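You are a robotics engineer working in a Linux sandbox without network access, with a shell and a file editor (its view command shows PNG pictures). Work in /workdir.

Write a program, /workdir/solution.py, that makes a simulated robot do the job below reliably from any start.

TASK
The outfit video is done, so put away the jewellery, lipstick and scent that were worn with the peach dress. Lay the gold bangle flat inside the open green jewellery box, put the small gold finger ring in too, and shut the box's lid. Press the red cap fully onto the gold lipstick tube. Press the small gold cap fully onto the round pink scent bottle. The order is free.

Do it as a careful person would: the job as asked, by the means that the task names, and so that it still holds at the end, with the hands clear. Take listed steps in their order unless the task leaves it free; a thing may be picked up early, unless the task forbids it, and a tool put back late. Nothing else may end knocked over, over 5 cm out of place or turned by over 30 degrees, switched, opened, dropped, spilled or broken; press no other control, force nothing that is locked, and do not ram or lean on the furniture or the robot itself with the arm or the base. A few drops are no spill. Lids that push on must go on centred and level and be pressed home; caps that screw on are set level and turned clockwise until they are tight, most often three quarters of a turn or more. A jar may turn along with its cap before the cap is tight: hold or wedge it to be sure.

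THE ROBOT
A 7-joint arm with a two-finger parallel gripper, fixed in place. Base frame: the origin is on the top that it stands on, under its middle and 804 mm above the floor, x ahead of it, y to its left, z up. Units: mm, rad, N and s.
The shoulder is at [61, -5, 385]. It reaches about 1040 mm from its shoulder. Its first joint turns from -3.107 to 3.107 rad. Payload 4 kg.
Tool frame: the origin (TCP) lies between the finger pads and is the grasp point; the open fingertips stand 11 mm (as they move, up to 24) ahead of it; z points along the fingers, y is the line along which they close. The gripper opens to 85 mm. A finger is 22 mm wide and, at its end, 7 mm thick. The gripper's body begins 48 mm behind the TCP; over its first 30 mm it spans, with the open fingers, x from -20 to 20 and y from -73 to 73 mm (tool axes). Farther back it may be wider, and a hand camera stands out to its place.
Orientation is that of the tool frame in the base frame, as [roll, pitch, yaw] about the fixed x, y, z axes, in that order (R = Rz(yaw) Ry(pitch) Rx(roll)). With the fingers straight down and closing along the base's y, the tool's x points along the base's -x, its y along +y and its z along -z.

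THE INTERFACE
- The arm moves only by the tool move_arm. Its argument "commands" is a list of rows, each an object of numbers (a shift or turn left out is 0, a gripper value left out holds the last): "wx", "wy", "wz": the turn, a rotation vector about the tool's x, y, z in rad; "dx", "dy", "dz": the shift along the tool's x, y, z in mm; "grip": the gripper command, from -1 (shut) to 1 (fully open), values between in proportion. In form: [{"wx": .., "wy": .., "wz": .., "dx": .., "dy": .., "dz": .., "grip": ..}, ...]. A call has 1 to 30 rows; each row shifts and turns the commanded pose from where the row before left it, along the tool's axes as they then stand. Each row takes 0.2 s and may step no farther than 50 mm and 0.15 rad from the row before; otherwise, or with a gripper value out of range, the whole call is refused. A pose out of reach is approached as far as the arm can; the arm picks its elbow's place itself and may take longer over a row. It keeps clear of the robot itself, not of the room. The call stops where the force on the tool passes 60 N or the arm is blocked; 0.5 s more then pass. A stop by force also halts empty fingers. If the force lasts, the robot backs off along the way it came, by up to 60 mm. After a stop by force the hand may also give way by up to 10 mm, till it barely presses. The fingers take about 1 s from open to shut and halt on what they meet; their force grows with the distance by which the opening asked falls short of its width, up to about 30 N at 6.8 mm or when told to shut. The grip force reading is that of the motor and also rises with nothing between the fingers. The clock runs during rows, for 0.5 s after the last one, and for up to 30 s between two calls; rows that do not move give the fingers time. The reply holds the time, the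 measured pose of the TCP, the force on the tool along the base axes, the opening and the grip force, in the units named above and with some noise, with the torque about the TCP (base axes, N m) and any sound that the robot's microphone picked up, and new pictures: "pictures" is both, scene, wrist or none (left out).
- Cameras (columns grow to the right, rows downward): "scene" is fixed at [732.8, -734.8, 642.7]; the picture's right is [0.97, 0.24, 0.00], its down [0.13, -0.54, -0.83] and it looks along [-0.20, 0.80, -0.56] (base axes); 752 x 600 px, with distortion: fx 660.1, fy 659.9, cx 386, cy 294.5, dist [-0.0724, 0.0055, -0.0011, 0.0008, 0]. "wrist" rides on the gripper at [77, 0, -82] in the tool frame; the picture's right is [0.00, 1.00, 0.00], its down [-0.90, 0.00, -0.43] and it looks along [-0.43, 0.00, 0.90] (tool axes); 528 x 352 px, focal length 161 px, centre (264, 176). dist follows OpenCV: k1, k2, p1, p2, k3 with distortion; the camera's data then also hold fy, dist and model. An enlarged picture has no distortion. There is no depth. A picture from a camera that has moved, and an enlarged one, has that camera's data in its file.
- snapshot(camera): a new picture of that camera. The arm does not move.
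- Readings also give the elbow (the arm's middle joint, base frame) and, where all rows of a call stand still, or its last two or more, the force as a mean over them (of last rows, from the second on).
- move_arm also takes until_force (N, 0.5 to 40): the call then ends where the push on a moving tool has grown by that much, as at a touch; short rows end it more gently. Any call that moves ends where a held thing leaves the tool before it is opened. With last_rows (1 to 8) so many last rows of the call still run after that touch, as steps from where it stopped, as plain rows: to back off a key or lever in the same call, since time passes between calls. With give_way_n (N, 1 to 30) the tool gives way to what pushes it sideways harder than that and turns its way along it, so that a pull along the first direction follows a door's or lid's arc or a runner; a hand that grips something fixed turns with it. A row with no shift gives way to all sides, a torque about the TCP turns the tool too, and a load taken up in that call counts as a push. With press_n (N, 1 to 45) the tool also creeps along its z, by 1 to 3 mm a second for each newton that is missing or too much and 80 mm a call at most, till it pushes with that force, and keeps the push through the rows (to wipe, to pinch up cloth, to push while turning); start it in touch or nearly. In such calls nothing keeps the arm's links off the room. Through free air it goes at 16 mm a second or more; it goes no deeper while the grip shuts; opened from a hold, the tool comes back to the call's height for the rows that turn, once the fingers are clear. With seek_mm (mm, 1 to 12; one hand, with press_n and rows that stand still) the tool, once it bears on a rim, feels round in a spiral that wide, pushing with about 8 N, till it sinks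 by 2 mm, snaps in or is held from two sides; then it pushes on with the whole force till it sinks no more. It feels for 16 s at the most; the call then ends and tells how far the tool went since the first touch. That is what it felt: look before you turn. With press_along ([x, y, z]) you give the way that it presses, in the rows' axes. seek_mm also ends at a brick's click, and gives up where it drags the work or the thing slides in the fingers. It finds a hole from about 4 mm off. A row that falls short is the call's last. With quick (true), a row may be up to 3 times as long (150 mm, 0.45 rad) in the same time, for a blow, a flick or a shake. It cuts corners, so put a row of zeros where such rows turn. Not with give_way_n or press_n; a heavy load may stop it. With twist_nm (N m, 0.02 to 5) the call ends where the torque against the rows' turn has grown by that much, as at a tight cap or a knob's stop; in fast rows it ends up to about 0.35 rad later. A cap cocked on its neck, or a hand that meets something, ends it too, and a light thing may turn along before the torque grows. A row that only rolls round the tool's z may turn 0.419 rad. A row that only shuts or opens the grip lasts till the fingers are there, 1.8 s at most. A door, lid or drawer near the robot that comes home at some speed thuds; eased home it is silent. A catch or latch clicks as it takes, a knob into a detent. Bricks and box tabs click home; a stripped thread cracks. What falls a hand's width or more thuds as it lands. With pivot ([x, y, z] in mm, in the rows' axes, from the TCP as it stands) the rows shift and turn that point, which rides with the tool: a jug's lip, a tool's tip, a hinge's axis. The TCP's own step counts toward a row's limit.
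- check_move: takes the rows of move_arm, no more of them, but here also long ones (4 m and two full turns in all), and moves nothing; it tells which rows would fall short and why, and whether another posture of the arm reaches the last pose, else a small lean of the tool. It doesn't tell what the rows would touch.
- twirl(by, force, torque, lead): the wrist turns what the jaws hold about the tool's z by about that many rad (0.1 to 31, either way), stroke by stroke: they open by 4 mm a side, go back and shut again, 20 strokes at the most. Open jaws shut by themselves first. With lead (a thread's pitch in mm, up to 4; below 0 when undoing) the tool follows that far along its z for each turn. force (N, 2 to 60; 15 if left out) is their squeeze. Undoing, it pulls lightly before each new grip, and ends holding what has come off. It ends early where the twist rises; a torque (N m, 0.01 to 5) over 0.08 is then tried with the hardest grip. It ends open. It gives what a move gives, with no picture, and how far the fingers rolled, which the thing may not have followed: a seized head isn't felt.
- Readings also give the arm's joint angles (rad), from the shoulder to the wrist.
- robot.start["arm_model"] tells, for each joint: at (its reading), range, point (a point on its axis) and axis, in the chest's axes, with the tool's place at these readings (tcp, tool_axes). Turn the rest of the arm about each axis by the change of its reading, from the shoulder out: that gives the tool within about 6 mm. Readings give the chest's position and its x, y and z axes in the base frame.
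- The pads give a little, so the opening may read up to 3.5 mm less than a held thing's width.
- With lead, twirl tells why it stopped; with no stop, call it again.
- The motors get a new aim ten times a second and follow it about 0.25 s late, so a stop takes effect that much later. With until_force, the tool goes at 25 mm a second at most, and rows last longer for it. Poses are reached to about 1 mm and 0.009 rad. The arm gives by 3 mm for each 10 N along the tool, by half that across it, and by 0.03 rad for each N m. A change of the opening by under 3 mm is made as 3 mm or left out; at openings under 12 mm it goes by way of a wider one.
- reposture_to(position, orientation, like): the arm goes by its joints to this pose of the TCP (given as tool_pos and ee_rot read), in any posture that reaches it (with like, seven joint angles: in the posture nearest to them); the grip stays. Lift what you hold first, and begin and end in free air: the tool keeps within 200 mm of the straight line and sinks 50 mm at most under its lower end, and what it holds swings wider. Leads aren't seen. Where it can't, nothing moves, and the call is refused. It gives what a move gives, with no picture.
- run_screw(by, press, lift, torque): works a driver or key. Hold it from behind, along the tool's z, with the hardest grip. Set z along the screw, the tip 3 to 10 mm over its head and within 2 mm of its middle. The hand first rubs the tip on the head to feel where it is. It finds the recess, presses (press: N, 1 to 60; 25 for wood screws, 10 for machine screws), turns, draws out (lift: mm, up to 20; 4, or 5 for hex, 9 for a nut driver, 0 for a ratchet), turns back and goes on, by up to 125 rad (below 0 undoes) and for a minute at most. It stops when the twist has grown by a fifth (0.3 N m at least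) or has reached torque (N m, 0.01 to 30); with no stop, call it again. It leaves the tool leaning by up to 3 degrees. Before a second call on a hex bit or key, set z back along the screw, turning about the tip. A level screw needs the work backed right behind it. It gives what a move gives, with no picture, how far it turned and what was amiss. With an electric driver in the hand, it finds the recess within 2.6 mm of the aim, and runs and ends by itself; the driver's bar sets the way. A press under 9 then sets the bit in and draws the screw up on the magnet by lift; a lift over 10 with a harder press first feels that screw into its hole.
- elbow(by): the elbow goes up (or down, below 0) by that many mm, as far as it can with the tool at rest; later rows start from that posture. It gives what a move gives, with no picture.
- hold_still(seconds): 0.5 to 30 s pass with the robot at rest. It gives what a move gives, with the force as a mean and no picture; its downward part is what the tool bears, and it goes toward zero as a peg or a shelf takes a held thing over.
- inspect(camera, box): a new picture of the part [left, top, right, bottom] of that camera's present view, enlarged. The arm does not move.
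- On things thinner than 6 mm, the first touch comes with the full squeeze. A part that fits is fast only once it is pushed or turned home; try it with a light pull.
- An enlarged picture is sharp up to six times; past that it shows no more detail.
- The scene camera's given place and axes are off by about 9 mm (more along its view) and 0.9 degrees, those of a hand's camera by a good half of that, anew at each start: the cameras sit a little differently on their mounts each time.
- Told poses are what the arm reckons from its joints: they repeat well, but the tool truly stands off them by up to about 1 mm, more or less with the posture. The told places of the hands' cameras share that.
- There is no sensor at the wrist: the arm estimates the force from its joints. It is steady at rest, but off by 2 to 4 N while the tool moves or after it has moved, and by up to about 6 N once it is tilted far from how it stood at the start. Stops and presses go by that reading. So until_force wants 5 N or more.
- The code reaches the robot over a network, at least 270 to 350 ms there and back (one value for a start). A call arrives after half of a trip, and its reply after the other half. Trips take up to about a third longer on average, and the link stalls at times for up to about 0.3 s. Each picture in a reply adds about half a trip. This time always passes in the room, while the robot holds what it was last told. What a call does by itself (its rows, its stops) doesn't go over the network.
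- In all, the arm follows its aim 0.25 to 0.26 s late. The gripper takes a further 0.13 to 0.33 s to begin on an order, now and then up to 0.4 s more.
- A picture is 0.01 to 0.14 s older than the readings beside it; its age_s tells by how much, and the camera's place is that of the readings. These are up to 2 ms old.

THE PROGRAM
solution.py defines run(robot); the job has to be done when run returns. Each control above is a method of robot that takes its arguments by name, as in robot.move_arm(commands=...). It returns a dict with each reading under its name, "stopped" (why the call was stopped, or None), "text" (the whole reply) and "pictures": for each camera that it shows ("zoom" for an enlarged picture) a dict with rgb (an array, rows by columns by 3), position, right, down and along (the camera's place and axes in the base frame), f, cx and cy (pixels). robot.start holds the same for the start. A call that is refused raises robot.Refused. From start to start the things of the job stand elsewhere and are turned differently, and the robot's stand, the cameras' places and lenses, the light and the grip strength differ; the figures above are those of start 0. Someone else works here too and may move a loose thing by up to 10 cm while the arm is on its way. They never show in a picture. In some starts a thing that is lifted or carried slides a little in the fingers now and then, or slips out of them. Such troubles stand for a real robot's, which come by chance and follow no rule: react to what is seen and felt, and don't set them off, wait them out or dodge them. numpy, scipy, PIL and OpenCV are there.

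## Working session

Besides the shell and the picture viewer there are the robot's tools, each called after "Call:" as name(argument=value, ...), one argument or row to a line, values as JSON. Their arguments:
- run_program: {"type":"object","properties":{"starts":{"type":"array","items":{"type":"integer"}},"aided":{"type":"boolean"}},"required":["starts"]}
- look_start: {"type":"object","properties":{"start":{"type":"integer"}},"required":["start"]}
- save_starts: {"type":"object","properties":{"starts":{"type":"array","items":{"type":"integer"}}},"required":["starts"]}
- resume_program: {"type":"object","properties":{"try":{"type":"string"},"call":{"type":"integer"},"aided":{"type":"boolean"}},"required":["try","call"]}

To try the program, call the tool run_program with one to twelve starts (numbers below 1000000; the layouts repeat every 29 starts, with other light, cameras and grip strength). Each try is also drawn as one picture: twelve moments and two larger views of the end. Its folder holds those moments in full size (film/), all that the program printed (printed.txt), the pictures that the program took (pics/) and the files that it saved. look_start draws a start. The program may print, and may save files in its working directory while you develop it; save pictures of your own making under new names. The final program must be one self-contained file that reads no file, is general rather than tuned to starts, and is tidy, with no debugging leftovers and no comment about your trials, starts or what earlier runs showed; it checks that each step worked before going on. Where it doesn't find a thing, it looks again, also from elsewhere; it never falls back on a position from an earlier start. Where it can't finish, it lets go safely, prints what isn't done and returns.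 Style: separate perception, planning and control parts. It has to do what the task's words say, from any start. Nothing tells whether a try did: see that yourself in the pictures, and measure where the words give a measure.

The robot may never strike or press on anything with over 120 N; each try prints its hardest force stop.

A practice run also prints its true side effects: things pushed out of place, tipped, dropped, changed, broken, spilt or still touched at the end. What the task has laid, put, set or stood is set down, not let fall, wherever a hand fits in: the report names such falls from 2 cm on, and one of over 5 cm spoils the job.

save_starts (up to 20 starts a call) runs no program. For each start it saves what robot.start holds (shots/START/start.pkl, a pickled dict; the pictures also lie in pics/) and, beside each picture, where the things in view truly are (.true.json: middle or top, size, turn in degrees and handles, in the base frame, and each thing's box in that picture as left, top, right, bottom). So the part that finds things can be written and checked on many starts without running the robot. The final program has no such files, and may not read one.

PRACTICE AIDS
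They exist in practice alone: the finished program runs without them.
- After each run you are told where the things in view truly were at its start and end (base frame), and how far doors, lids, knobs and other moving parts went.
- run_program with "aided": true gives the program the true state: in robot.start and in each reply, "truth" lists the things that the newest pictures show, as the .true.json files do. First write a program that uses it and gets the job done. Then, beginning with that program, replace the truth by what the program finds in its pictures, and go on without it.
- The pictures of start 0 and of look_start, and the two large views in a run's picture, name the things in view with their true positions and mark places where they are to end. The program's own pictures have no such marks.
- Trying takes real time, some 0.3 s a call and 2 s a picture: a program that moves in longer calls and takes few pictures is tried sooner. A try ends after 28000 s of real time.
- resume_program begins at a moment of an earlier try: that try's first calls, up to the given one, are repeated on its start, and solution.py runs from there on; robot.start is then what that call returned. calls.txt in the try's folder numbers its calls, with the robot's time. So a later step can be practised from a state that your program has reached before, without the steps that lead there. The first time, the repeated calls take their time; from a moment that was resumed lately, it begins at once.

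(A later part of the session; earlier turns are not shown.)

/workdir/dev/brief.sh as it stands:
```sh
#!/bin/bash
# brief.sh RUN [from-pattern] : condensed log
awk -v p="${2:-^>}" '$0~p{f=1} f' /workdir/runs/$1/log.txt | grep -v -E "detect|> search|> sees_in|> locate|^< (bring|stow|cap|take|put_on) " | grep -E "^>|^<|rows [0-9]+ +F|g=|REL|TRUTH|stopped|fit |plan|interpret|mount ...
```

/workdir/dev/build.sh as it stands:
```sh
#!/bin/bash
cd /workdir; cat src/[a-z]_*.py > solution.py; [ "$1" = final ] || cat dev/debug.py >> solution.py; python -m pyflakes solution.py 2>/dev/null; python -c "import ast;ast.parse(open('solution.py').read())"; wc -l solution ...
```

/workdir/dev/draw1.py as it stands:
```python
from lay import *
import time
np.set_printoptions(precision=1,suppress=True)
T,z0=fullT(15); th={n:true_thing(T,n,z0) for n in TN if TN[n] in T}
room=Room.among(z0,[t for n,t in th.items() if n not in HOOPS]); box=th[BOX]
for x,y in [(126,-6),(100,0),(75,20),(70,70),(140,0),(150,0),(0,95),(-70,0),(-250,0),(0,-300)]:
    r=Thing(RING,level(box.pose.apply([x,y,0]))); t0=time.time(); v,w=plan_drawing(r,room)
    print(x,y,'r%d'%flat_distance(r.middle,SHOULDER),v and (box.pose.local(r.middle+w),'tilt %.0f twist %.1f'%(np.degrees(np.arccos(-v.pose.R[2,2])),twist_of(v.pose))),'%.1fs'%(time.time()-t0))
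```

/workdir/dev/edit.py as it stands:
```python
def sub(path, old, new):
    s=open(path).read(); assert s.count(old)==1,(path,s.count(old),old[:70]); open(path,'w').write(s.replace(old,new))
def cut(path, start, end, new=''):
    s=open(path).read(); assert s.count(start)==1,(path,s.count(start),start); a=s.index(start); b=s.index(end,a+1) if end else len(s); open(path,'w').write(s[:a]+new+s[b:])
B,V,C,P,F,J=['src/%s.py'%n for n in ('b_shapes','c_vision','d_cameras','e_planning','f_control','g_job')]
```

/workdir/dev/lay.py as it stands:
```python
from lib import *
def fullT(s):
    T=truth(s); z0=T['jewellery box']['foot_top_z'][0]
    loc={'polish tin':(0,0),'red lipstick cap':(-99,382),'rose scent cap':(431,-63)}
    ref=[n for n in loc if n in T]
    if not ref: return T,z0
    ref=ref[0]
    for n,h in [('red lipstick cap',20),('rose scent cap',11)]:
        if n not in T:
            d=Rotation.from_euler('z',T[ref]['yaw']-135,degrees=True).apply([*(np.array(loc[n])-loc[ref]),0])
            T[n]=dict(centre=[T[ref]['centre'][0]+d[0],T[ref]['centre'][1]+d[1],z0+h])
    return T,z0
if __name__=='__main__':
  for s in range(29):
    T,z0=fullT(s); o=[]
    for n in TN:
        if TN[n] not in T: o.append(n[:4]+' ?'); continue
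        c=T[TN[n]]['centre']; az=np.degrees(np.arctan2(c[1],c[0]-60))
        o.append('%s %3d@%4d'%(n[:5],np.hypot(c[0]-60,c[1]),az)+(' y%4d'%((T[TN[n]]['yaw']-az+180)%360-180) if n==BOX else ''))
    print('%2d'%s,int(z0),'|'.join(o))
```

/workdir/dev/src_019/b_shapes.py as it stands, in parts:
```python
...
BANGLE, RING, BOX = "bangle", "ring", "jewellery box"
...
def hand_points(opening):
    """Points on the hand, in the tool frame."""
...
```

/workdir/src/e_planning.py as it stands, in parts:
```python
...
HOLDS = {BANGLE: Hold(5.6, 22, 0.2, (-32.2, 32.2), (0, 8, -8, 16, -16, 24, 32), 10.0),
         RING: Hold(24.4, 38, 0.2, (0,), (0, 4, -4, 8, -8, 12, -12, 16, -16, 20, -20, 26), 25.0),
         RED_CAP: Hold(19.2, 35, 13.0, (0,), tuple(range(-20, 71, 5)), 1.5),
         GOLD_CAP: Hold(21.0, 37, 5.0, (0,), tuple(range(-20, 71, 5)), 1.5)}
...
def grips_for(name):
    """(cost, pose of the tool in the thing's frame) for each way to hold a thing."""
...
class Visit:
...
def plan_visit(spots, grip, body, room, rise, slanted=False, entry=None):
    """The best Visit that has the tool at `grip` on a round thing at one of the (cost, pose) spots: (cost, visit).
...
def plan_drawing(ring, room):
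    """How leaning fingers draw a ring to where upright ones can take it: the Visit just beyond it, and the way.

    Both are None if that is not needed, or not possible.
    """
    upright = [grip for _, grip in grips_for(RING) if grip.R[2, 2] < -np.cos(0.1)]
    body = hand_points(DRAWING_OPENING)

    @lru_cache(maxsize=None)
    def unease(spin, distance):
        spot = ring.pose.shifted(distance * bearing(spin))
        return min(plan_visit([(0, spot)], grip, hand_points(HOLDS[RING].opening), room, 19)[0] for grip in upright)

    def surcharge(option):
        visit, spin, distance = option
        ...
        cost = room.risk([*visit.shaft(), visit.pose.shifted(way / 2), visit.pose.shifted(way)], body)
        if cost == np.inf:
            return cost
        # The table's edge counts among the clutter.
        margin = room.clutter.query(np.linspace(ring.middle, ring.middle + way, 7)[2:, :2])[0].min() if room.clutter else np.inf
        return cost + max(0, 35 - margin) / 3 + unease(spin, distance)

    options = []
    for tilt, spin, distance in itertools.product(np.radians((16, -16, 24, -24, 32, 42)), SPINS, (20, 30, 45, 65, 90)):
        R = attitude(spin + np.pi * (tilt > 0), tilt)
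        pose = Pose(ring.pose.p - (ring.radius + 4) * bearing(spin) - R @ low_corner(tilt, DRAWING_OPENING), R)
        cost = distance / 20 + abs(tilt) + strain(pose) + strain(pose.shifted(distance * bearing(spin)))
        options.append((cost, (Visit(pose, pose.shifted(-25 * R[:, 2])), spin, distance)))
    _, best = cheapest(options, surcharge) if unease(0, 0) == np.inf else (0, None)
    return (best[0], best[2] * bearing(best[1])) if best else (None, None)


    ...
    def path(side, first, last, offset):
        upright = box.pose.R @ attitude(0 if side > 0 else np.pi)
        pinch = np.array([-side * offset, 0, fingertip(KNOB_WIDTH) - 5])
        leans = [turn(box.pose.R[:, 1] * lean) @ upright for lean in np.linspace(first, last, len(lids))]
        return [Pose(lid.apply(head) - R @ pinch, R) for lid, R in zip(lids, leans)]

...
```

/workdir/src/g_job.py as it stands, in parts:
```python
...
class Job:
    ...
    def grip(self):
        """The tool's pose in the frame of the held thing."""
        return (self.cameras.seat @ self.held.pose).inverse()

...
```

```bash
cd /workdir && python - <<'EOF'
import sys; sys.path.insert(0,'dev')
from edit import *
sub(P,"np.radians((16, -16, 24, -24, 32, 42))","np.radians((16, -16, 28, -28, 40, -40, 52, -52))")
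sub(P,'''    upright = [grip for _, grip in grips_for(RING) if grip.R[2, 2] < -np.cos(0.1)]
''','''    upright = [(cost, grip) for cost, grip in grips_for(RING) if grip.R[2, 2] < -np.cos(0.1)]
''')
sub(P,"return min(plan_visit([(0, spot)], grip, hand_points(HOLDS[RING].opening), room, 19)[0] for grip in upright)","return min(plan_visit([(cost, spot)], grip, hand_points(HOLDS[RING].opening), room, 19)[0] for cost, grip in upright)")
sub(P,"if unease(0, 0) == np.inf else","if unease(0, 0) > 5 else")
sub(P,"20, -20, 26), 25.0)","20, -20, 26), 35.0)")
EOF
dev/build.sh; cd dev; export OMP_NUM_THREADS=1; python draw1.py
```

```text
1966 solution.py
126 -6 r560 (array([156. ,  -4.4,   1.9]), 'tilt 52 twist 1.9') 0.5s
100 0 r571 (array([164.9,   3.4,   1.9]), 'tilt 40 twist -1.4') 0.6s
75 20 r597 None 0.2s
70 70 r647 None 0.2s
140 0 r564 (array([156.8,  10.9,   1.9]), 'tilt 28 twist -1.0') 0.2s
150 0 r562 None 0.1s
0 95 r691 None 0.2s
-70 0 r633 None 0.2s
-250 0 r736 None 0.0s
0 -300 r346 None 0.1s
```

Call:
run_program(
  starts=[15,8,16,17,18,19],
  aided=true,
)

```text
start 15: the program ran to its end; ended at 560 s after 313 calls; force stops 0; side effects: none; picture: runs/020_start15/film.png
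truly, at the start (base frame, mm): bangle middle [479.0, -89.0, 3.0], turned 107.0 degrees; jewellery box top [661.0, 49.0, 6.0], turned -108.0 degrees; ring middle [616.0, -69.0, 2.0], turned -79.0 degrees; jewellery box middle [661.0, 49.0, 25.0], turned -108.0 degrees; jewellery box lid middle [640.0, -17.0, 109.0], turned to 100.0 degrees (shut 0.0, open 100.0); red lipstick middle [828.0, 30.0, 32.0], turned 166.0 degrees; rose scent bottle middle [468.0, 3.0, 35.0], turned 6.0 degrees; polish lid middle [640.0, 180.0, 15.0], turned 0.0 degrees; polish tin middle [640.0, 180.0, 8.0], turned 0.0 degrees; boot lace end middle [611.0, 494.0, 181.0]; polish dauber middle [730.0, 170.0, 37.0], turned 0.0 degrees; shoe brush middle [700.0, 275.0, 20.0], turned 5.0 degrees; boot lace end middle [689.0, 494.0, 181.0]; boot lace end middle [721.0, 489.0, 181.0]; laced boot middle [647.0, 481.0, 118.0], turned 90.0 degrees
truly, at the end (base frame, mm): jewellery box middle [660.0, 47.0, 25.0], turned -109.0 degrees; jewellery box lid middle [661.0, 50.0, 56.0], turned to -0.0 degrees (shut 0.0, open 100.0); red lipstick middle [830.0, 29.0, 32.0], turned 168.0 degrees; rose scent bottle middle [468.0, 3.0, 35.0], turned 6.0 degrees; rose scent cap middle [468.0, 3.0, 67.0], turned -15.0 degrees; third bench drawer middle [663.0, 58.0, -127.0], slid to -0.0 (shut 0.0, open 340.0); polish dauber middle [730.0, 170.0, 37.0], turned 0.0 degrees; second bench drawer middle [158.0, 58.0, -127.0], slid to 0.0 (shut 0.0, open 340.0); red lipstick cap middle [830.0, 29.0, 49.0], turned -45.0 degrees; shoe brush middle [700.0, 275.0, 20.0], turned 5.0 degrees
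truly, parts that move: jewellery box lid turns from 0 (shut) to 100 (open) degrees: 100 at the start, -0 to 100 on the way, -0 at the end; third bench drawer slides from 0 (shut) to 340 (open) mm: -0 at the start, -0 to -0 on the way, -0 at the end; second bench drawer slides from 0 (shut) to 340 (open) mm: 0 at the start, 0 to 0 on the way, 0 at the end; fourth bench drawer slides from 0 (shut) to 340 (open) mm: 0 at the start, 0 to 0 on the way, 0 at the end
Setback: the arm stopped in row 4: the held thing left the tool; the commanded pose is now the measured one.
All done.

start 8: the program ran to its end; ended at 515 s after 317 calls; force stops 0; side effects: none; picture: runs/020_start8/film.png
truly, at the start (base frame, mm): bangle middle [470.0, 60.0, 3.0], turned 108.0 degrees; jewellery box top [703.0, -35.0, 6.0], turned -177.0 degrees; ring middle [392.0, 76.0, 2.0], turned 52.0 degrees; jewellery box middle [703.0, -35.0, 25.0], turned -177.0 degrees; jewellery box lid middle [634.0, -39.0, 109.0], turned to 100.0 degrees (shut 0.0, open 100.0); red lipstick middle [956.0, 91.0, 32.0], turned -141.0 degrees; rose scent bottle middle [304.0, 82.0, 35.0], turned -165.0 degrees; polish lid middle [640.0, 180.0, 15.0], turned 0.0 degrees; polish tin middle [640.0, 180.0, 8.0], turned 0.0 degrees; boot lace end middle [611.0, 494.0, 181.0]; shoe brush middle [700.0, 275.0, 20.0], turned 5.0 degrees; polish dauber middle [730.0, 170.0, 37.0], turned 0.0 degrees; boot lace end middle [689.0, 494.0, 181.0]; rose scent cap middle [290.0, -80.0, 11.0], turned 0.0 degrees; boot lace end middle [721.0, 489.0, 181.0]; laced boot middle [647.0, 481.0, 118.0], turned 90.0 degrees
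truly, at the end (base frame, mm): jewellery box middle [701.0, -35.0, 25.0], turned -177.0 degrees; jewellery box lid middle [705.0, -35.0, 56.0], turned to -0.0 degrees (shut 0.0, open 100.0); red lipstick middle [956.0, 91.0, 32.0], turned -141.0 degrees; rose scent bottle middle [305.0, 82.0, 35.0], turned -165.0 degrees; rose scent cap middle [305.0, 82.0, 67.0], turned 23.0 degrees; right yoke tassel cord middle [89.0, 274.0, 5.0]; right neck tassel cord middle [65.0, 346.0, 5.0]; polish lid middle [640.0, 180.0, 15.0], turned 0.0 degrees; polish tin middle [640.0, 180.0, 8.0], turned 0.0 degrees; left neck tassel cord middle [75.0, 388.0, 5.0]
truly, parts that move: jewellery box lid turns from 0 (shut) to 100 (open) degrees: 100 at the start, -0 to 100 on the way, -0 at the end
Setback: the fingers met something above the bangle.
All done.

start 16: the program ran to its end; ended at 423 s after 260 calls; force stops 0; side effects: none; picture: runs/020_start16/film.png
truly, at the start (base frame, mm): bangle middle [612.0, -212.0, -1.0], turned -43.0 degrees; jewellery box top [400.0, -10.0, 2.0], turned -49.0 degrees; ring middle [595.0, -71.0, -2.0], turned 77.0 degrees; jewellery box middle [400.0, -10.0, 21.0], turned -49.0 degrees; jewellery box lid middle [446.0, -62.0, 105.0], turned to 100.0 degrees (shut 0.0, open 100.0); red lipstick middle [301.0, 98.0, 28.0], turned -5.0 degrees; rose scent bottle middle [687.0, -342.0, 31.0], turned -99.0 degrees; red lipstick cap middle [240.0, 212.0, 16.0], turned 135.0 degrees; polish dauber middle [283.0, -99.0, 33.0], turned 135.0 degrees
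truly, at the end (base frame, mm): jewellery box middle [404.0, -12.0, 21.0], turned -49.0 degrees; jewellery box lid middle [401.0, -9.0, 52.0], turned to -0.0 degrees (shut 0.0, open 100.0); red lipstick middle [301.0, 98.0, 28.0], turned -5.0 degrees; rose scent bottle middle [739.0, -327.0, 31.0], turned -95.0 degrees; rose scent cap middle [739.0, -327.0, 63.0], turned 94.0 degrees; second bench drawer middle [767.0, -424.0, -131.0], slid to 0.0 (shut 0.0, open 340.0); right yoke tassel cord middle [662.0, -626.0, 1.0]; polish lid middle [339.0, -170.0, 11.0], turned 135.0 degrees; right neck tassel cord middle [629.0, -694.0, 1.0]; left neck tassel cord middle [592.0, -716.0, 1.0]
truly, parts that move: jewellery box lid turns from 0 (shut) to 100 (open) degrees: 100 at the start, -0 to 100 on the way, -0 at the end; second bench drawer slides from 0 (shut) to 340 (open) mm: 0 at the start, 0 to 0 on the way, 0 at the end; third bench drawer slides from 0 (shut) to 340 (open) mm: -0 at the start, -0 to -0 on the way, -0 at the end; fourth bench drawer slides from 0 (shut) to 340 (open) mm: 0 at the start, 0 to 0 on the way, 0 at the end
All done.

start 17: the program ran to its end; ended at 450 s after 254 calls; force stops 0; side effects: none; picture: runs/020_start17/film.png
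truly, at the start (base frame, mm): bangle middle [744.0, -25.0, -1.0], turned 62.0 degrees; jewellery box top [563.0, 120.0, 2.0], turned -60.0 degrees; ring middle [573.0, -255.0, -2.0], turned -23.0 degrees; jewellery box middle [563.0, 120.0, 21.0], turned -60.0 degrees; jewellery box lid middle [598.0, 60.0, 105.0], turned to 100.0 degrees (shut 0.0, open 100.0); red lipstick middle [322.0, 192.0, 28.0], turned 2.0 degrees; rose scent bottle middle [808.0, -331.0, 31.0], turned -119.0 degrees; boot lace end middle [280.0, -412.0, 177.0]; boot lace end middle [224.0, -357.0, 177.0]; boot lace end middle [205.0, -331.0, 177.0]; polish lid middle [481.0, -170.0, 11.0], turned 135.0 degrees; shoe brush middle [371.0, -194.0, 16.0], turned 140.0 degrees; polish tin middle [481.0, -170.0, 4.0], turned 135.0 degrees; boot lace end middle [150.0, -275.0, 177.0]; polish dauber middle [424.0, -99.0, 33.0], turned 135.0 degrees; laced boot middle [263.0, -377.0, 114.0], turned -135.0 degrees
truly, at the end (base frame, mm): jewellery box middle [564.0, 119.0, 21.0], turned -59.0 degrees; jewellery box lid middle [562.0, 122.0, 52.0], turned to -0.0 degrees (shut 0.0, open 100.0); red lipstick middle [322.0, 192.0, 28.0], turned 2.0 degrees; rose scent bottle middle [806.0, -332.0, 31.0], turned -119.0 degrees; polish lid middle [481.0, -170.0, 11.0], turned 135.0 degrees; polish dauber middle [424.0, -99.0, 33.0], turned 135.0 degrees; polish tin middle [481.0, -170.0, 4.0], turned 135.0 degrees; boot lace end middle [280.0, -412.0, 177.0]; shoe brush middle [371.0, -194.0, 16.0], turned 140.0 degrees; boot lace end middle [224.0, -357.0, 177.0]; boot lace end middle [205.0, -331.0, 177.0]; laced boot middle [263.0, -377.0, 114.0], turned -135.0 degrees; glass spray middle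 [113.0, -339.0, 553.0], turned 135.0 degrees; rose scent cap middle [806.0, -332.0, 63.0], turned 168.0 degrees; laced boot middle [185.0, -292.0, 114.0], turned -135.0 degrees
truly, parts that move: jewellery box lid turns from 0 (shut) to 100 (open) degrees: 100 at the start, -0 to 100 on the way, -0 at the end; third bench drawer slides from 0 (shut) to 340 (open) mm: -0 at the start, -0 to -0 on the way, -0 at the end; second bench drawer slides from 0 (shut) to 340 (open) mm: 0 at the start, 0 to 0 on the way, 0 at the end; fourth bench drawer slides from 0 (shut) to 340 (open) mm: 0 at the start, 0 to 0 on the way, 0 at the end
All done.

start 18: the program ran to its end; ended at 616 s after 324 calls; force stops 0; side effects: none; picture: runs/020_start18/film.png
truly, at the start (base frame, mm): bangle middle [762.0, -322.0, 3.0], turned 51.0 degrees; jewellery box top [453.0, 99.0, 6.0], turned 66.0 degrees; ring middle [383.0, -122.0, 2.0], turned -100.0 degrees; jewellery box middle [453.0, 99.0, 25.0], turned 66.0 degrees; jewellery box lid middle [481.0, 162.0, 109.0], turned to 100.0 degrees (shut 0.0, open 100.0); red lipstick middle [337.0, -17.0, 32.0], turned 12.0 degrees; rose scent bottle middle [774.0, -468.0, 35.0], turned 30.0 degrees; boot lace end middle [209.0, -483.0, 181.0]; polish lid middle [410.0, -240.0, 15.0], turned 135.0 degrees; polish tin middle [410.0, -240.0, 8.0], turned 135.0 degrees; shoe brush middle [301.0, -265.0, 20.0], turned 140.0 degrees; boot lace end middle [154.0, -427.0, 181.0]; polish dauber middle [354.0, -170.0, 37.0], turned 135.0 degrees; boot lace end middle [135.0, -401.0, 181.0]; laced boot middle [192.0, -448.0, 118.0], turned -135.0 degrees; boot lace end middle [79.0, -346.0, 181.0]
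truly, at the end (base frame, mm): jewellery box middle [454.0, 100.0, 25.0], turned 66.0 degrees; jewellery box lid middle [453.0, 96.0, 56.0], turned to -0.0 degrees (shut 0.0, open 100.0); red lipstick middle [336.0, -16.0, 32.0], turned 12.0 degrees; rose scent bottle middle [773.0, -468.0, 35.0], turned 30.0 degrees; rose scent cap middle [773.0, -468.0, 67.0], turned 99.0 degrees; right yoke tassel cord middle [733.0, -696.0, 5.0]; second bench drawer middle [838.0, -495.0, -127.0], slid to 0.0 (shut 0.0, open 340.0); right neck tassel cord middle [700.0, -764.0, 5.0]; left neck tassel cord middle [663.0, -787.0, 5.0]; polish lid middle [410.0, -240.0, 15.0], turned 135.0 degrees; polish tin middle [410.0, -240.0, 8.0], turned 135.0 degrees; left yoke tassel cord middle [599.0, -823.0, 5.0]; shoe brush middle [301.0, -265.0, 20.0], turned 140.0 degrees; polish dauber middle [354.0, -170.0, 37.0], turned 135.0 degrees
truly, parts that move: jewellery box lid turns from 0 (shut) to 100 (open) degrees: 100 at the start, -0 to 100 on the way, -0 at the end; second bench drawer slides from 0 (shut) to 340 (open) mm: 0 at the start, 0 to 0 on the way, 0 at the end; third bench drawer slides from 0 (shut) to 340 (open) mm: -0 at the start, -0 to -0 on the way, -0 at the end; fourth bench drawer slides from 0 (shut) to 340 (open) mm: 0 at the start, 0 to 0 on the way, 0 at the end
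Setback: the arm stopped in row 1: the held thing left the tool; the commanded pose is now the measured one.
Setback: there is no clear way for the hand.
Setback: the arm stopped in row 10: the held thing left the tool; the commanded pose is now the measured one.
All done.

start 19: the program ran to its end; ended at 864 s after 433 calls; force stops 0; side effects: ring was dropped, not set down; ring was let fall 19 cm into its place; picture: runs/020_start19/film.png
truly, at the start (base frame, mm): bangle middle [687.0, -229.0, -1.0], turned -112.0 degrees; jewellery box top [413.0, 163.0, 2.0], turned -53.0 degrees; ring middle [508.0, -177.0, -2.0], turned 93.0 degrees; jewellery box middle [413.0, 163.0, 21.0], turned -53.0 degrees; jewellery box lid middle [454.0, 107.0, 105.0], turned to 100.0 degrees (shut 0.0, open 100.0); red lipstick middle [547.0, 119.0, 28.0], turned 96.0 degrees; rose scent bottle middle [652.0, -95.0, 31.0], turned 31.0 degrees; red lipstick cap middle [311.0, 212.0, 16.0], turned 135.0 degrees
truly, at the end (base frame, mm): 
truly, parts that move: jewellery box lid turns from 0 (shut) to 100 (open) degrees: 100 at the start, 100 to 100 on the way, 100 at the end; third bench drawer slides from 0 (shut) to 340 (open) mm: -0 at the start, -0 to -0 on the way, -0 at the end; second bench drawer slides from 0 (shut) to 340 (open) mm: 0 at the start, 0 to 0 on the way, 0 at the end; fourth bench drawer slides from 0 (shut) to 340 (open) mm: 0 at the start, 0 to 0 on the way, 0 at the end
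Setback: the arm stopped in row 7: the held thing left the tool; the commanded pose is now the measured one.
Setback: the arm stopped in row 1: the held thing left the tool; the commanded pose is now the measured one.
Setback: the hand cannot take the ring as it lies.
Setback: the fingers did not close on the ring.
Setback: the hand cannot take the ring as it lies.
Setback: the hand cannot take the ring as it lies.
Setback: the fingers did not close on the ring.
Setback: the hand cannot take the ring as it lies.
Setback: the hand cannot take the ring as it lies.
Setback: the hand cannot take the ring as it lies.
Not done: the ring is not in the box; the lid is not shut.
```

```bash
cd /workdir && dev/brief.sh 020_start19 "> stow ring" | grep -v -E "> measure|> bring|g=-0.11|> take|fit jew|INHAND" | head -64
```

```text
> stow ring #85
 #88 fit ring 1 sup 1.00 [ 507.89 -177.78 -4.35] moved [-0.17 0.02 -0.47] ERR [-0.11 -0.78 -0.45] tilt 0
> draw_out #88
 plan plan_transfer [ 507.89 -177.78 19.66] twist 0.12 tilt 0 span 485 
 plan plan_transfer [424.98 171.36 25.07] twist 1.77 tilt 0 span 406 
 plan plan_transfer [ 507.89 -177.78 19.66] twist 0.12 tilt 0 span 485 
 plan plan_transfer [424.98 171.36 26.33] twist 1.77 tilt 0 span 406 
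 #100 fit ring 2 sup 1.00 [ 508.19 -177.75 -3.57] moved [ 0.04 -0.12 0.78] ERR [ 0.19 -0.75 0.33] tilt 0
 #103 fit ring 1 sup 1.00 [ 508.07 -177.43 -4.07] moved [-0.13 0.33 -0.5 ] ERR [ 0.07 -0.43 -0.17] tilt 0
 #104 t 221.0 rows 5 F [508.6, -177.2, 18.6] [3.141, 0.002, -0.26] f [0.5, 1.0, 0.8] w 38.4 stopped in row 5: the force on the tool changed by as much as was asked
 #105 t 222.6 rows 1 g=-1.00 [508.7, -178.3, 20.1] [3.141, 0.0, -0.26] f [0.4, 1.0, 2.9] w 23.6 
 #108 REL ring [-1.29 0.08 21.6 ] believed [-2.23 -0.13 21.73] tilt 0 
 #110 REL ring [ 26.16 -41.08 152.69] believed [-2.23 -0.13 21.73] tilt 180 SLID
 #110 t 246.6 rows 9 [376.4, 238.0, 150.7] [-3.137, 0.008, 2.212] f [0.0, -1.0, -0.5] w 0.0 thud stopped in row 7: the held thing left the tool
> stow ring #110
 #113 interpret (array([328.46, 231.24, -2.71]), 'axis', array([0., 0., 1.]), 'ERR [ 0.46 -1.76 -0.71] tilt 180')
 #117 interpret (array([329.25, 232. , -1.76]), 'axis', array([0., 0., 1.]), 'ERR [ 1.25 -1. 0.24] tilt 180')
> draw_out #117
 #118 t 263.5 rows 1 g=-0.67 [309.7, 252.2, 116.3] [-3.14, 0.52, 2.278] f [-1.0, -0.8, 0.3] w 14.0 
 #120 fit ring 1 sup 0.96 [329.35 231.88 -3.6 ] moved [ 0.1 -0.12 0.06] ERR [ 1.35 -1.12 0.3 ] tilt 180
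 #121 t 271.6 rows 7 F [342.7, 245.5, 22.1] [-3.14, -0.276, 0.789] f [1.4, 0.8, -0.5] w 14.0 stopped in row 7: the force on the tool changed by as much as was asked
 #122 TRUTH ring [328.0, 233.0, -2.0] (#121) -> [319.0, 222.0, -2.0] tilt 180
 #122 TRUTH red lipstick cap [311.0, 212.0, 16.0] (#121) -> [306.0, 206.0, 16.0] tilt 0
 #126 interpret (array([317.41, 219.49, -2.82]), 'axis', array([0., 0., 1.]), '')
 #130 interpret (array([317.77, 220.03, -1.61]), 'axis', array([0., 0., 1.]), '')
 plan plan_transfer [317.77 220.03 20.5 ] twist 1.13 tilt 0 span 343 
 plan plan_transfer [424.98 171.36 25.05] twist 1.25 tilt 0 span 406 
 plan plan_transfer [317.77 220.03 20.5 ] twist 1.13 tilt 0 span 343 
 plan plan_transfer [424.98 171.36 26.16] twist 1.77 tilt 0 span 406 
 #142 fit ring 2 sup 0.94 [317.82 219.75 -3.81] moved [-0.14 -0.31 -0.3 ] 
 #143 TRUTH ring [319.0, 222.0, -2.0] (#122) -> [328.0, 230.0, -2.0] tilt 180
 #143 TRUTH red lipstick cap [306.0, 206.0, 16.0] (#122) -> [322.0, 210.0, 16.0] tilt 0
 #144 TRUTH ring [328.0, 230.0, -2.0] (#143) -> [330.0, 232.0, -2.0] tilt 180
 #144 TRUTH red lipstick cap [322.0, 210.0, 16.0] (#143) -> [329.0, 211.0, 16.0] tilt 0
 #145 TRUTH red lipstick cap [329.0, 211.0, 16.0] (#144) -> [324.0, 210.0, 17.0] tilt 4
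 #145 t 317.9 rows 1 [317.5, 219.8, 38.6] [3.14, 0.002, 1.827] f [0.6, -0.1, 2.1] w 43.2 stopped in row 1: the held thing left the tool
 #146 TRUTH red lipstick cap [324.0, 210.0, 17.0] (#145) -> [327.0, 210.0, 16.0] tilt 0
> stow ring #146
 #149 interpret (array([330.75, 231.2 , -2.85]), 'axis', array([0., 0., 1.]), 'ERR [ 0.75 -0.8 -0.85] tilt 180')
 #153 interpret (array([330.97, 231.83, -1.62]), 'axis', array([0., 0., 1.]), 'ERR [ 0.97 -0.17 0.38] tilt 180')
> draw_out #153
 #154 t 335.6 rows 1 g=-0.67 [311.4, 251.7, 116.8] [-3.142, 0.527, 2.278] f [0.2, -0.3, 1.4] w 13.6 
 #157 fit ring 1 sup 0.88 [331.15 231.42 -3.48] moved [ 0.18 -0.41 0.05] ERR [ 1.15 -0.58 0.42] tilt 180
 #158 t 344.7 rows 7 F [344.8, 244.3, 22.5] [-3.141, -0.279, 0.787] f [1.9, -0.1, 0.8] w 13.6 stopped in row 7: the force on the tool changed by as much as was asked
 #159 TRUTH ring [330.0, 232.0, -2.0] (#158) -> [320.0, 220.0, -2.0] tilt 180
 #159 TRUTH red lipstick cap [327.0, 210.0, 16.0] (#158) -> [321.0, 198.0, 16.0] tilt 0
 #163 interpret (array([319.99, 219.27, -2.63]), 'axis', array([0., 0., 1.]), 'ERR [-0.01 -0.73 -0.63] tilt 180')
 #167 interpret (array([320.33, 219.49, -1.76]), 'axis', array([0., 0., 1.]), 'ERR [ 0.33 -0.51 0.24] tilt 180')
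> stow ring #172
 #175 interpret (array([320.16, 219.06, -2.7 ]), 'axis', array([0., 0., 1.]), 'ERR [ 0.16 -0.94 -0.7 ] tilt 180')
 #179 interpret (array([320.37, 219.61, -1.49]), 'axis', array([0., 0., 1.]), 'ERR [ 0.37 -0.39 0.51] tilt 180')
> draw_out #179
 plan plan_transfer [320.26 219.43 22.95] twist 0.27 tilt 20 span 447 
 plan plan_transfer [425. 171.16 27.36] twist 1.02 tilt 20 span 453 
 plan plan_transfer [320.63 220.59 21.33] twist 0.57 tilt 4 span 364 
 plan plan_transfer [424.86 172.37 25.82] twist 1.19 tilt 4 span 414 
 #191 fit ring 2 sup 0.95 [320.39 219.26 -4.06] moved [-0.24 -0.47 -0.67] ERR [ 0.39 -0.74 -0.16] tilt 180
 #193 fit ring 1 sup 0.98 [320.4 218.77 -4.37] moved [ 0.02 -0.49 -0.31] ERR [ 0.4 -1.23 -0.47] tilt 180
 #194 t 414.2 rows 5 F [321.2, 219.9, 19.3] [-3.141, 0.068, 1.306] f [-0.5, -1.7, 0.4] w 37.6 stopped in row 5: the force on the tool changed by as much as was asked
 #195 TRUTH ring [320.0, 220.0, -2.0] (#194) -> [326.0, 219.0, 3.0] tilt 149
 #195 t 415.8 rows 1 g=-1.00 [321.4, 221.7, 27.7] [3.135, 0.065, 1.307] f [-2.8, -0.2, 20.5] w 11.2 
 #196 TRUTH ring [326.0, 219.0, 3.0] (#195) -> [322.0, 220.0, -2.0] tilt 180
> stow ring #199
 #202 interpret (array([322.59, 218.9 , -1.63]), 'axis', array([0., 0., 1.]), 'ERR [ 0.59 -1.1 0.37] tilt 180')
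```

```bash
cd /workdir && grep -n -E "TRUTH|fit scent" runs/020_start16/log.txt | cut -c1-150; echo; grep -B8 -m1 "SETBACK the fingers met" runs/020_start8/log.txt | sed -e 's/q \[[^]]*\]//; s/; the commanded.*//; s/  */ /g' | cut -c1-170; echo; dev/brief.sh 020_start18 "> stow bangle" | grep -v -E "> bring|g=-0.11|fit jew|INHAND" | head -50
```

```text
17:   #12 fit scent bottle 1 sup 0.96 [ 676.75 -340.95   -1.07] moved [ 0.31 -0.13 -1.07] rot [0. 0. 0.]  ERR [-10.25   1.05   1.13] tilt 0
180:   #133 TRUTH bangle [412.0, 0.0, 5.0] (#132) -> [414.0, -2.0, 5.0] tilt 0
181:   #133 TRUTH ring [411.0, 0.0, 4.0] (#132) -> [413.0, -2.0, 4.0] tilt 0
182:   #133 TRUTH jewellery box [401.0, -9.0, 21.0] (#132) -> [403.0, -11.0, 21.0] tilt 0
284:   #201 fit scent bottle 1 sup 0.97 [ 687.41 -341.     -3.35] moved [-0.06  0.04  0.53] rot [0. 0. 0.]  ERR [ 0.41  1.   -1.15] tilt 0
290:   #205 fit scent bottle 2 sup 0.98 [ 686.97 -340.94   -2.39] moved [-0.43  0.06  0.96] rot [0. 0. 0.]  ERR [-0.03  1.06 -0.19] tilt 0
297:   #209 TRUTH rose scent bottle [687.0, -342.0, 31.0] (#208) -> [739.0, -328.0, 31.0] tilt 0
313:   #221 fit scent bottle 1 sup 0.00 [ 686.97 -340.94   -2.39] moved [0. 0. 0.] rot [0. 0. 0.]  ERR [-52.03 -12.94  -0.19] tilt 0
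318:   #224 fit scent bottle 1 sup 0.98 [ 738.89 -326.78   -2.71] moved [-0.16 -0.16  1.17] rot [0. 0. 0.]  ERR [-0.11  1.22 -0.51] tilt 0
322:   #228 fit scent bottle 2 sup 0.98 [ 738.27 -326.64   -1.4 ] moved [-0.07 -0.19  1.31] rot [0. 0. 0.]  ERR [-0.73  1.36  0.8 ] tilt 0

 #63 t 140.9 rows 19 [423.7, 36.1, 132.9] [3.138, 0.0, 1.307] f [0.2, -0.1, 0.0] w 22.4 
 #65 t 143.3 rows 5 [490.8, 18.9, 133.1] [3.14, 0.0, 1.314] f [0.5, -0.4, 0.7] w 22.4 
 #66 fit bangle 2 sup 0.86 [469.41 60.28 -2.73] moved [-0.19 0.24 -0.75] rot [0. 0. 0.] ERR [-0.59 0.28 -2.93] tilt 0
 #67 t 145.9 rows 6 [501.2, 51.9, 41.5] [-3.137, 0.005, 1.306] f [0.0, -1.2, -0.8] w 22.4 
> sees_in_place #67 cpu 20
 #68 fit bangle 1 sup 0.87 [469.99 60.38 -2.18] moved [0.59 0.09 0.54] rot [0. 0. 0.] ERR [-0.01 0.38 -2.38] tilt 0
 #69 t 148.6 rows 6 F [501.1, 51.9, 24.6] [3.14, 0.0, 1.305] f [0.2, -0.2, -0.2] w 22.4 stopped in row 6: the force on the tool changed by as much as was asked
 #70 t 149.7 rows 1 [499.5, 52.1, 41.7] [3.138, 0.0, 1.314] f [0.4, -0.3, -1.9] w 22.4 
< take SETBACK the fingers met something above the bangle

> stow bangle #52
 #55 fit bangle 1 sup 0.91 [ 760.64 -322.46 -0.17] moved [ 0.01 -0.04 0.1 ] ERR [-1.36 -0.46 -0.37] tilt 0
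 plan plan_transfer [ 729.53 -330.78 25.26] twist 2.25 tilt 8 span 721 
 plan plan_transfer [471.31 98.76 30.32] twist -1.86 tilt 8 span 411 
> measure jewellery box #58
 plan plan_transfer [ 729.53 -330.78 25.26] twist 2.25 tilt 8 span 721 
 plan plan_transfer [469.39 90.9 31.76] twist -2.12 tilt 8 span 398 
> take #62
 #63 t 138.6 rows 1 g=-0.48 [419.7, 103.1, 242.4] [-3.138, 0.136, -1.726] f [0.0, 0.2, 0.4] w 22.1 
> measure bangle #63
 #68 fit bangle 2 sup 0.88 [ 762.02 -322.99 -0.41] moved [-0.01 -0.51 -0.23] ERR [ 0.02 -0.99 -0.61] tilt 0
 #71 fit bangle 1 sup 0.90 [ 761.78 -322.71 -0.14] moved [-0.24 0.27 0.27] ERR [-0.22 -0.71 -0.34] tilt 0
 #72 t 161.9 rows 6 F [731.0, -331.0, 25.4] [-3.14, 0.14, 1.833] f [-1.0, -0.4, 2.2] w 22.1 stopped in row 6: the force on the tool changed by as much as was asked
 #73 TRUTH bangle [762.0, -322.0, 3.0] (#72) -> [762.0, -321.0, 10.0] tilt 12
 #73 t 163.5 rows 1 g=-1.00 [731.8, -332.2, 28.2] [-3.141, 0.145, 1.832] f [-0.4, -2.7, 4.3] w 6.1 
 #76 REL bangle [10.43 32.45 38.07] believed [ 4.07 32.93 25.46] tilt 0 
 #76 t 166.1 rows 1 [729.0, -330.2, 42.2] [-3.14, 0.14, 1.832] f [0.7, -0.7, 0.0] w 0.0 stopped in row 1: the held thing left the tool
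> stow bangle #77
 #81 interpret (array([ 758.22, -317.96, 2.25]), 'axis', array([0., 0., 1.]), 'ERR [-0.78 -0.96 -0.75] tilt 0')
< locate SETBACK there is no clear way for the hand
> stow bangle #86
 #89 interpret (array([ 757.99, -317.96, 2.63]), 'axis', array([0., 0., 1.]), 'ERR [-1.01 -0.96 -0.37] tilt 0')
 #95 interpret (array([ 758.51, -317.61, 3.06]), 'axis', array([0., 0., 1.]), 'ERR [-0.49 -0.61 0.06] tilt 0')
 plan plan_transfer [ 730.76 -333.94 26.5 ] twist 2.49 tilt 16 span 683 
 plan plan_transfer [464.85 101.8 31.14] twist -1.77 tilt 16 span 396 
> measure jewellery box #99
 plan plan_transfer [ 730.76 -333.94 26.5 ] twist 2.49 tilt 16 span 683 
 plan plan_transfer [465.08 101.88 32.29] twist -1.78 tilt 16 span 396 
> take #103
 #104 t 252.1 rows 1 g=-0.48 [416.6, 78.6, 241.0] [3.14, 0.284, -1.73] f [-0.1, -0.9, 0.0] w 22.1 
> measure bangle #104
 #109 fit bangle 2 sup 0.89 [ 759.13 -318.28 -0.17] moved [-0.07 -0.67 -0.43] ERR [ 0.13 -1.28 -0.37] tilt 0
 #111 fit bangle 1 sup 0.90 [ 759.31 -318.26 -0.37] moved [ 0.18 0.02 -0.2 ] ERR [ 0.31 -1.26 -0.57] tilt 0
 #112 t 273.5 rows 6 F [731.6, -334.4, 26.1] [-3.14, 0.272, 2.092] f [0.1, -0.3, 0.9] w 22.1 stopped in row 6: the force on the tool changed by as much as was asked
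 #113 t 275.1 rows 1 g=-1.00 [731.8, -334.3, 26.4] [-3.14, 0.274, 2.092] f [1.3, -0.2, 0.1] w 7.2 
 #116 REL bangle [ 5.75 33.55 22.23] believed [ 6.03 33.63 22.72] tilt 0 
 #117 REL bangle [ 5.95 31.63 22.52] believed [ 6.03 33.63 22.72] tilt 1 SLID
 #121 REL bangle [ 5.51 33.09 23.62] believed [ 6.61 34. 23.49] tilt 2 SLID
> set_down #121
 #122 REL bangle [ 4.97 32.51 21.96] believed [ 6.61 34. 23.49] tilt 1 SLID
 #122 t 296.6 rows 13 F [466.9, 100.7, 32.5] [-3.141, 0.274, -1.73] f [-0.4, -0.4, 2.4] w 6.7 stopped in row 13: the force on the tool changed by as much as was aske
 #124 t 299.0 rows 1 g=-0.65 [466.6, 100.9, 33.4] [3.142, 0.274, -1.738] f [-0.2, -1.0, -0.4] w 14.7 
> measure bangle #125
 #129 fit bangle 2 sup 0.91 [434.68 107.29 6.15] moved [-0.05 -0.1 0.1 ] ERR [-0.32 0.29 -0.05] tilt 0
> stow ring #131
 #134 fit ring 1 sup 1.00 [ 381.67 -122.89 -0.46] moved [-0.28 -0.04 -0.19] ERR [-1.33 -0.89 -0.56] tilt 0
> draw_out #134
 plan plan_transfer [ 381.67 -122.89 23.55] twist 1.15 tilt 0 span 348 
 plan plan_transfer [434.68 107.29 28.75] twist -1.74 tilt 0 span 393 
> measure jewellery box #137
```

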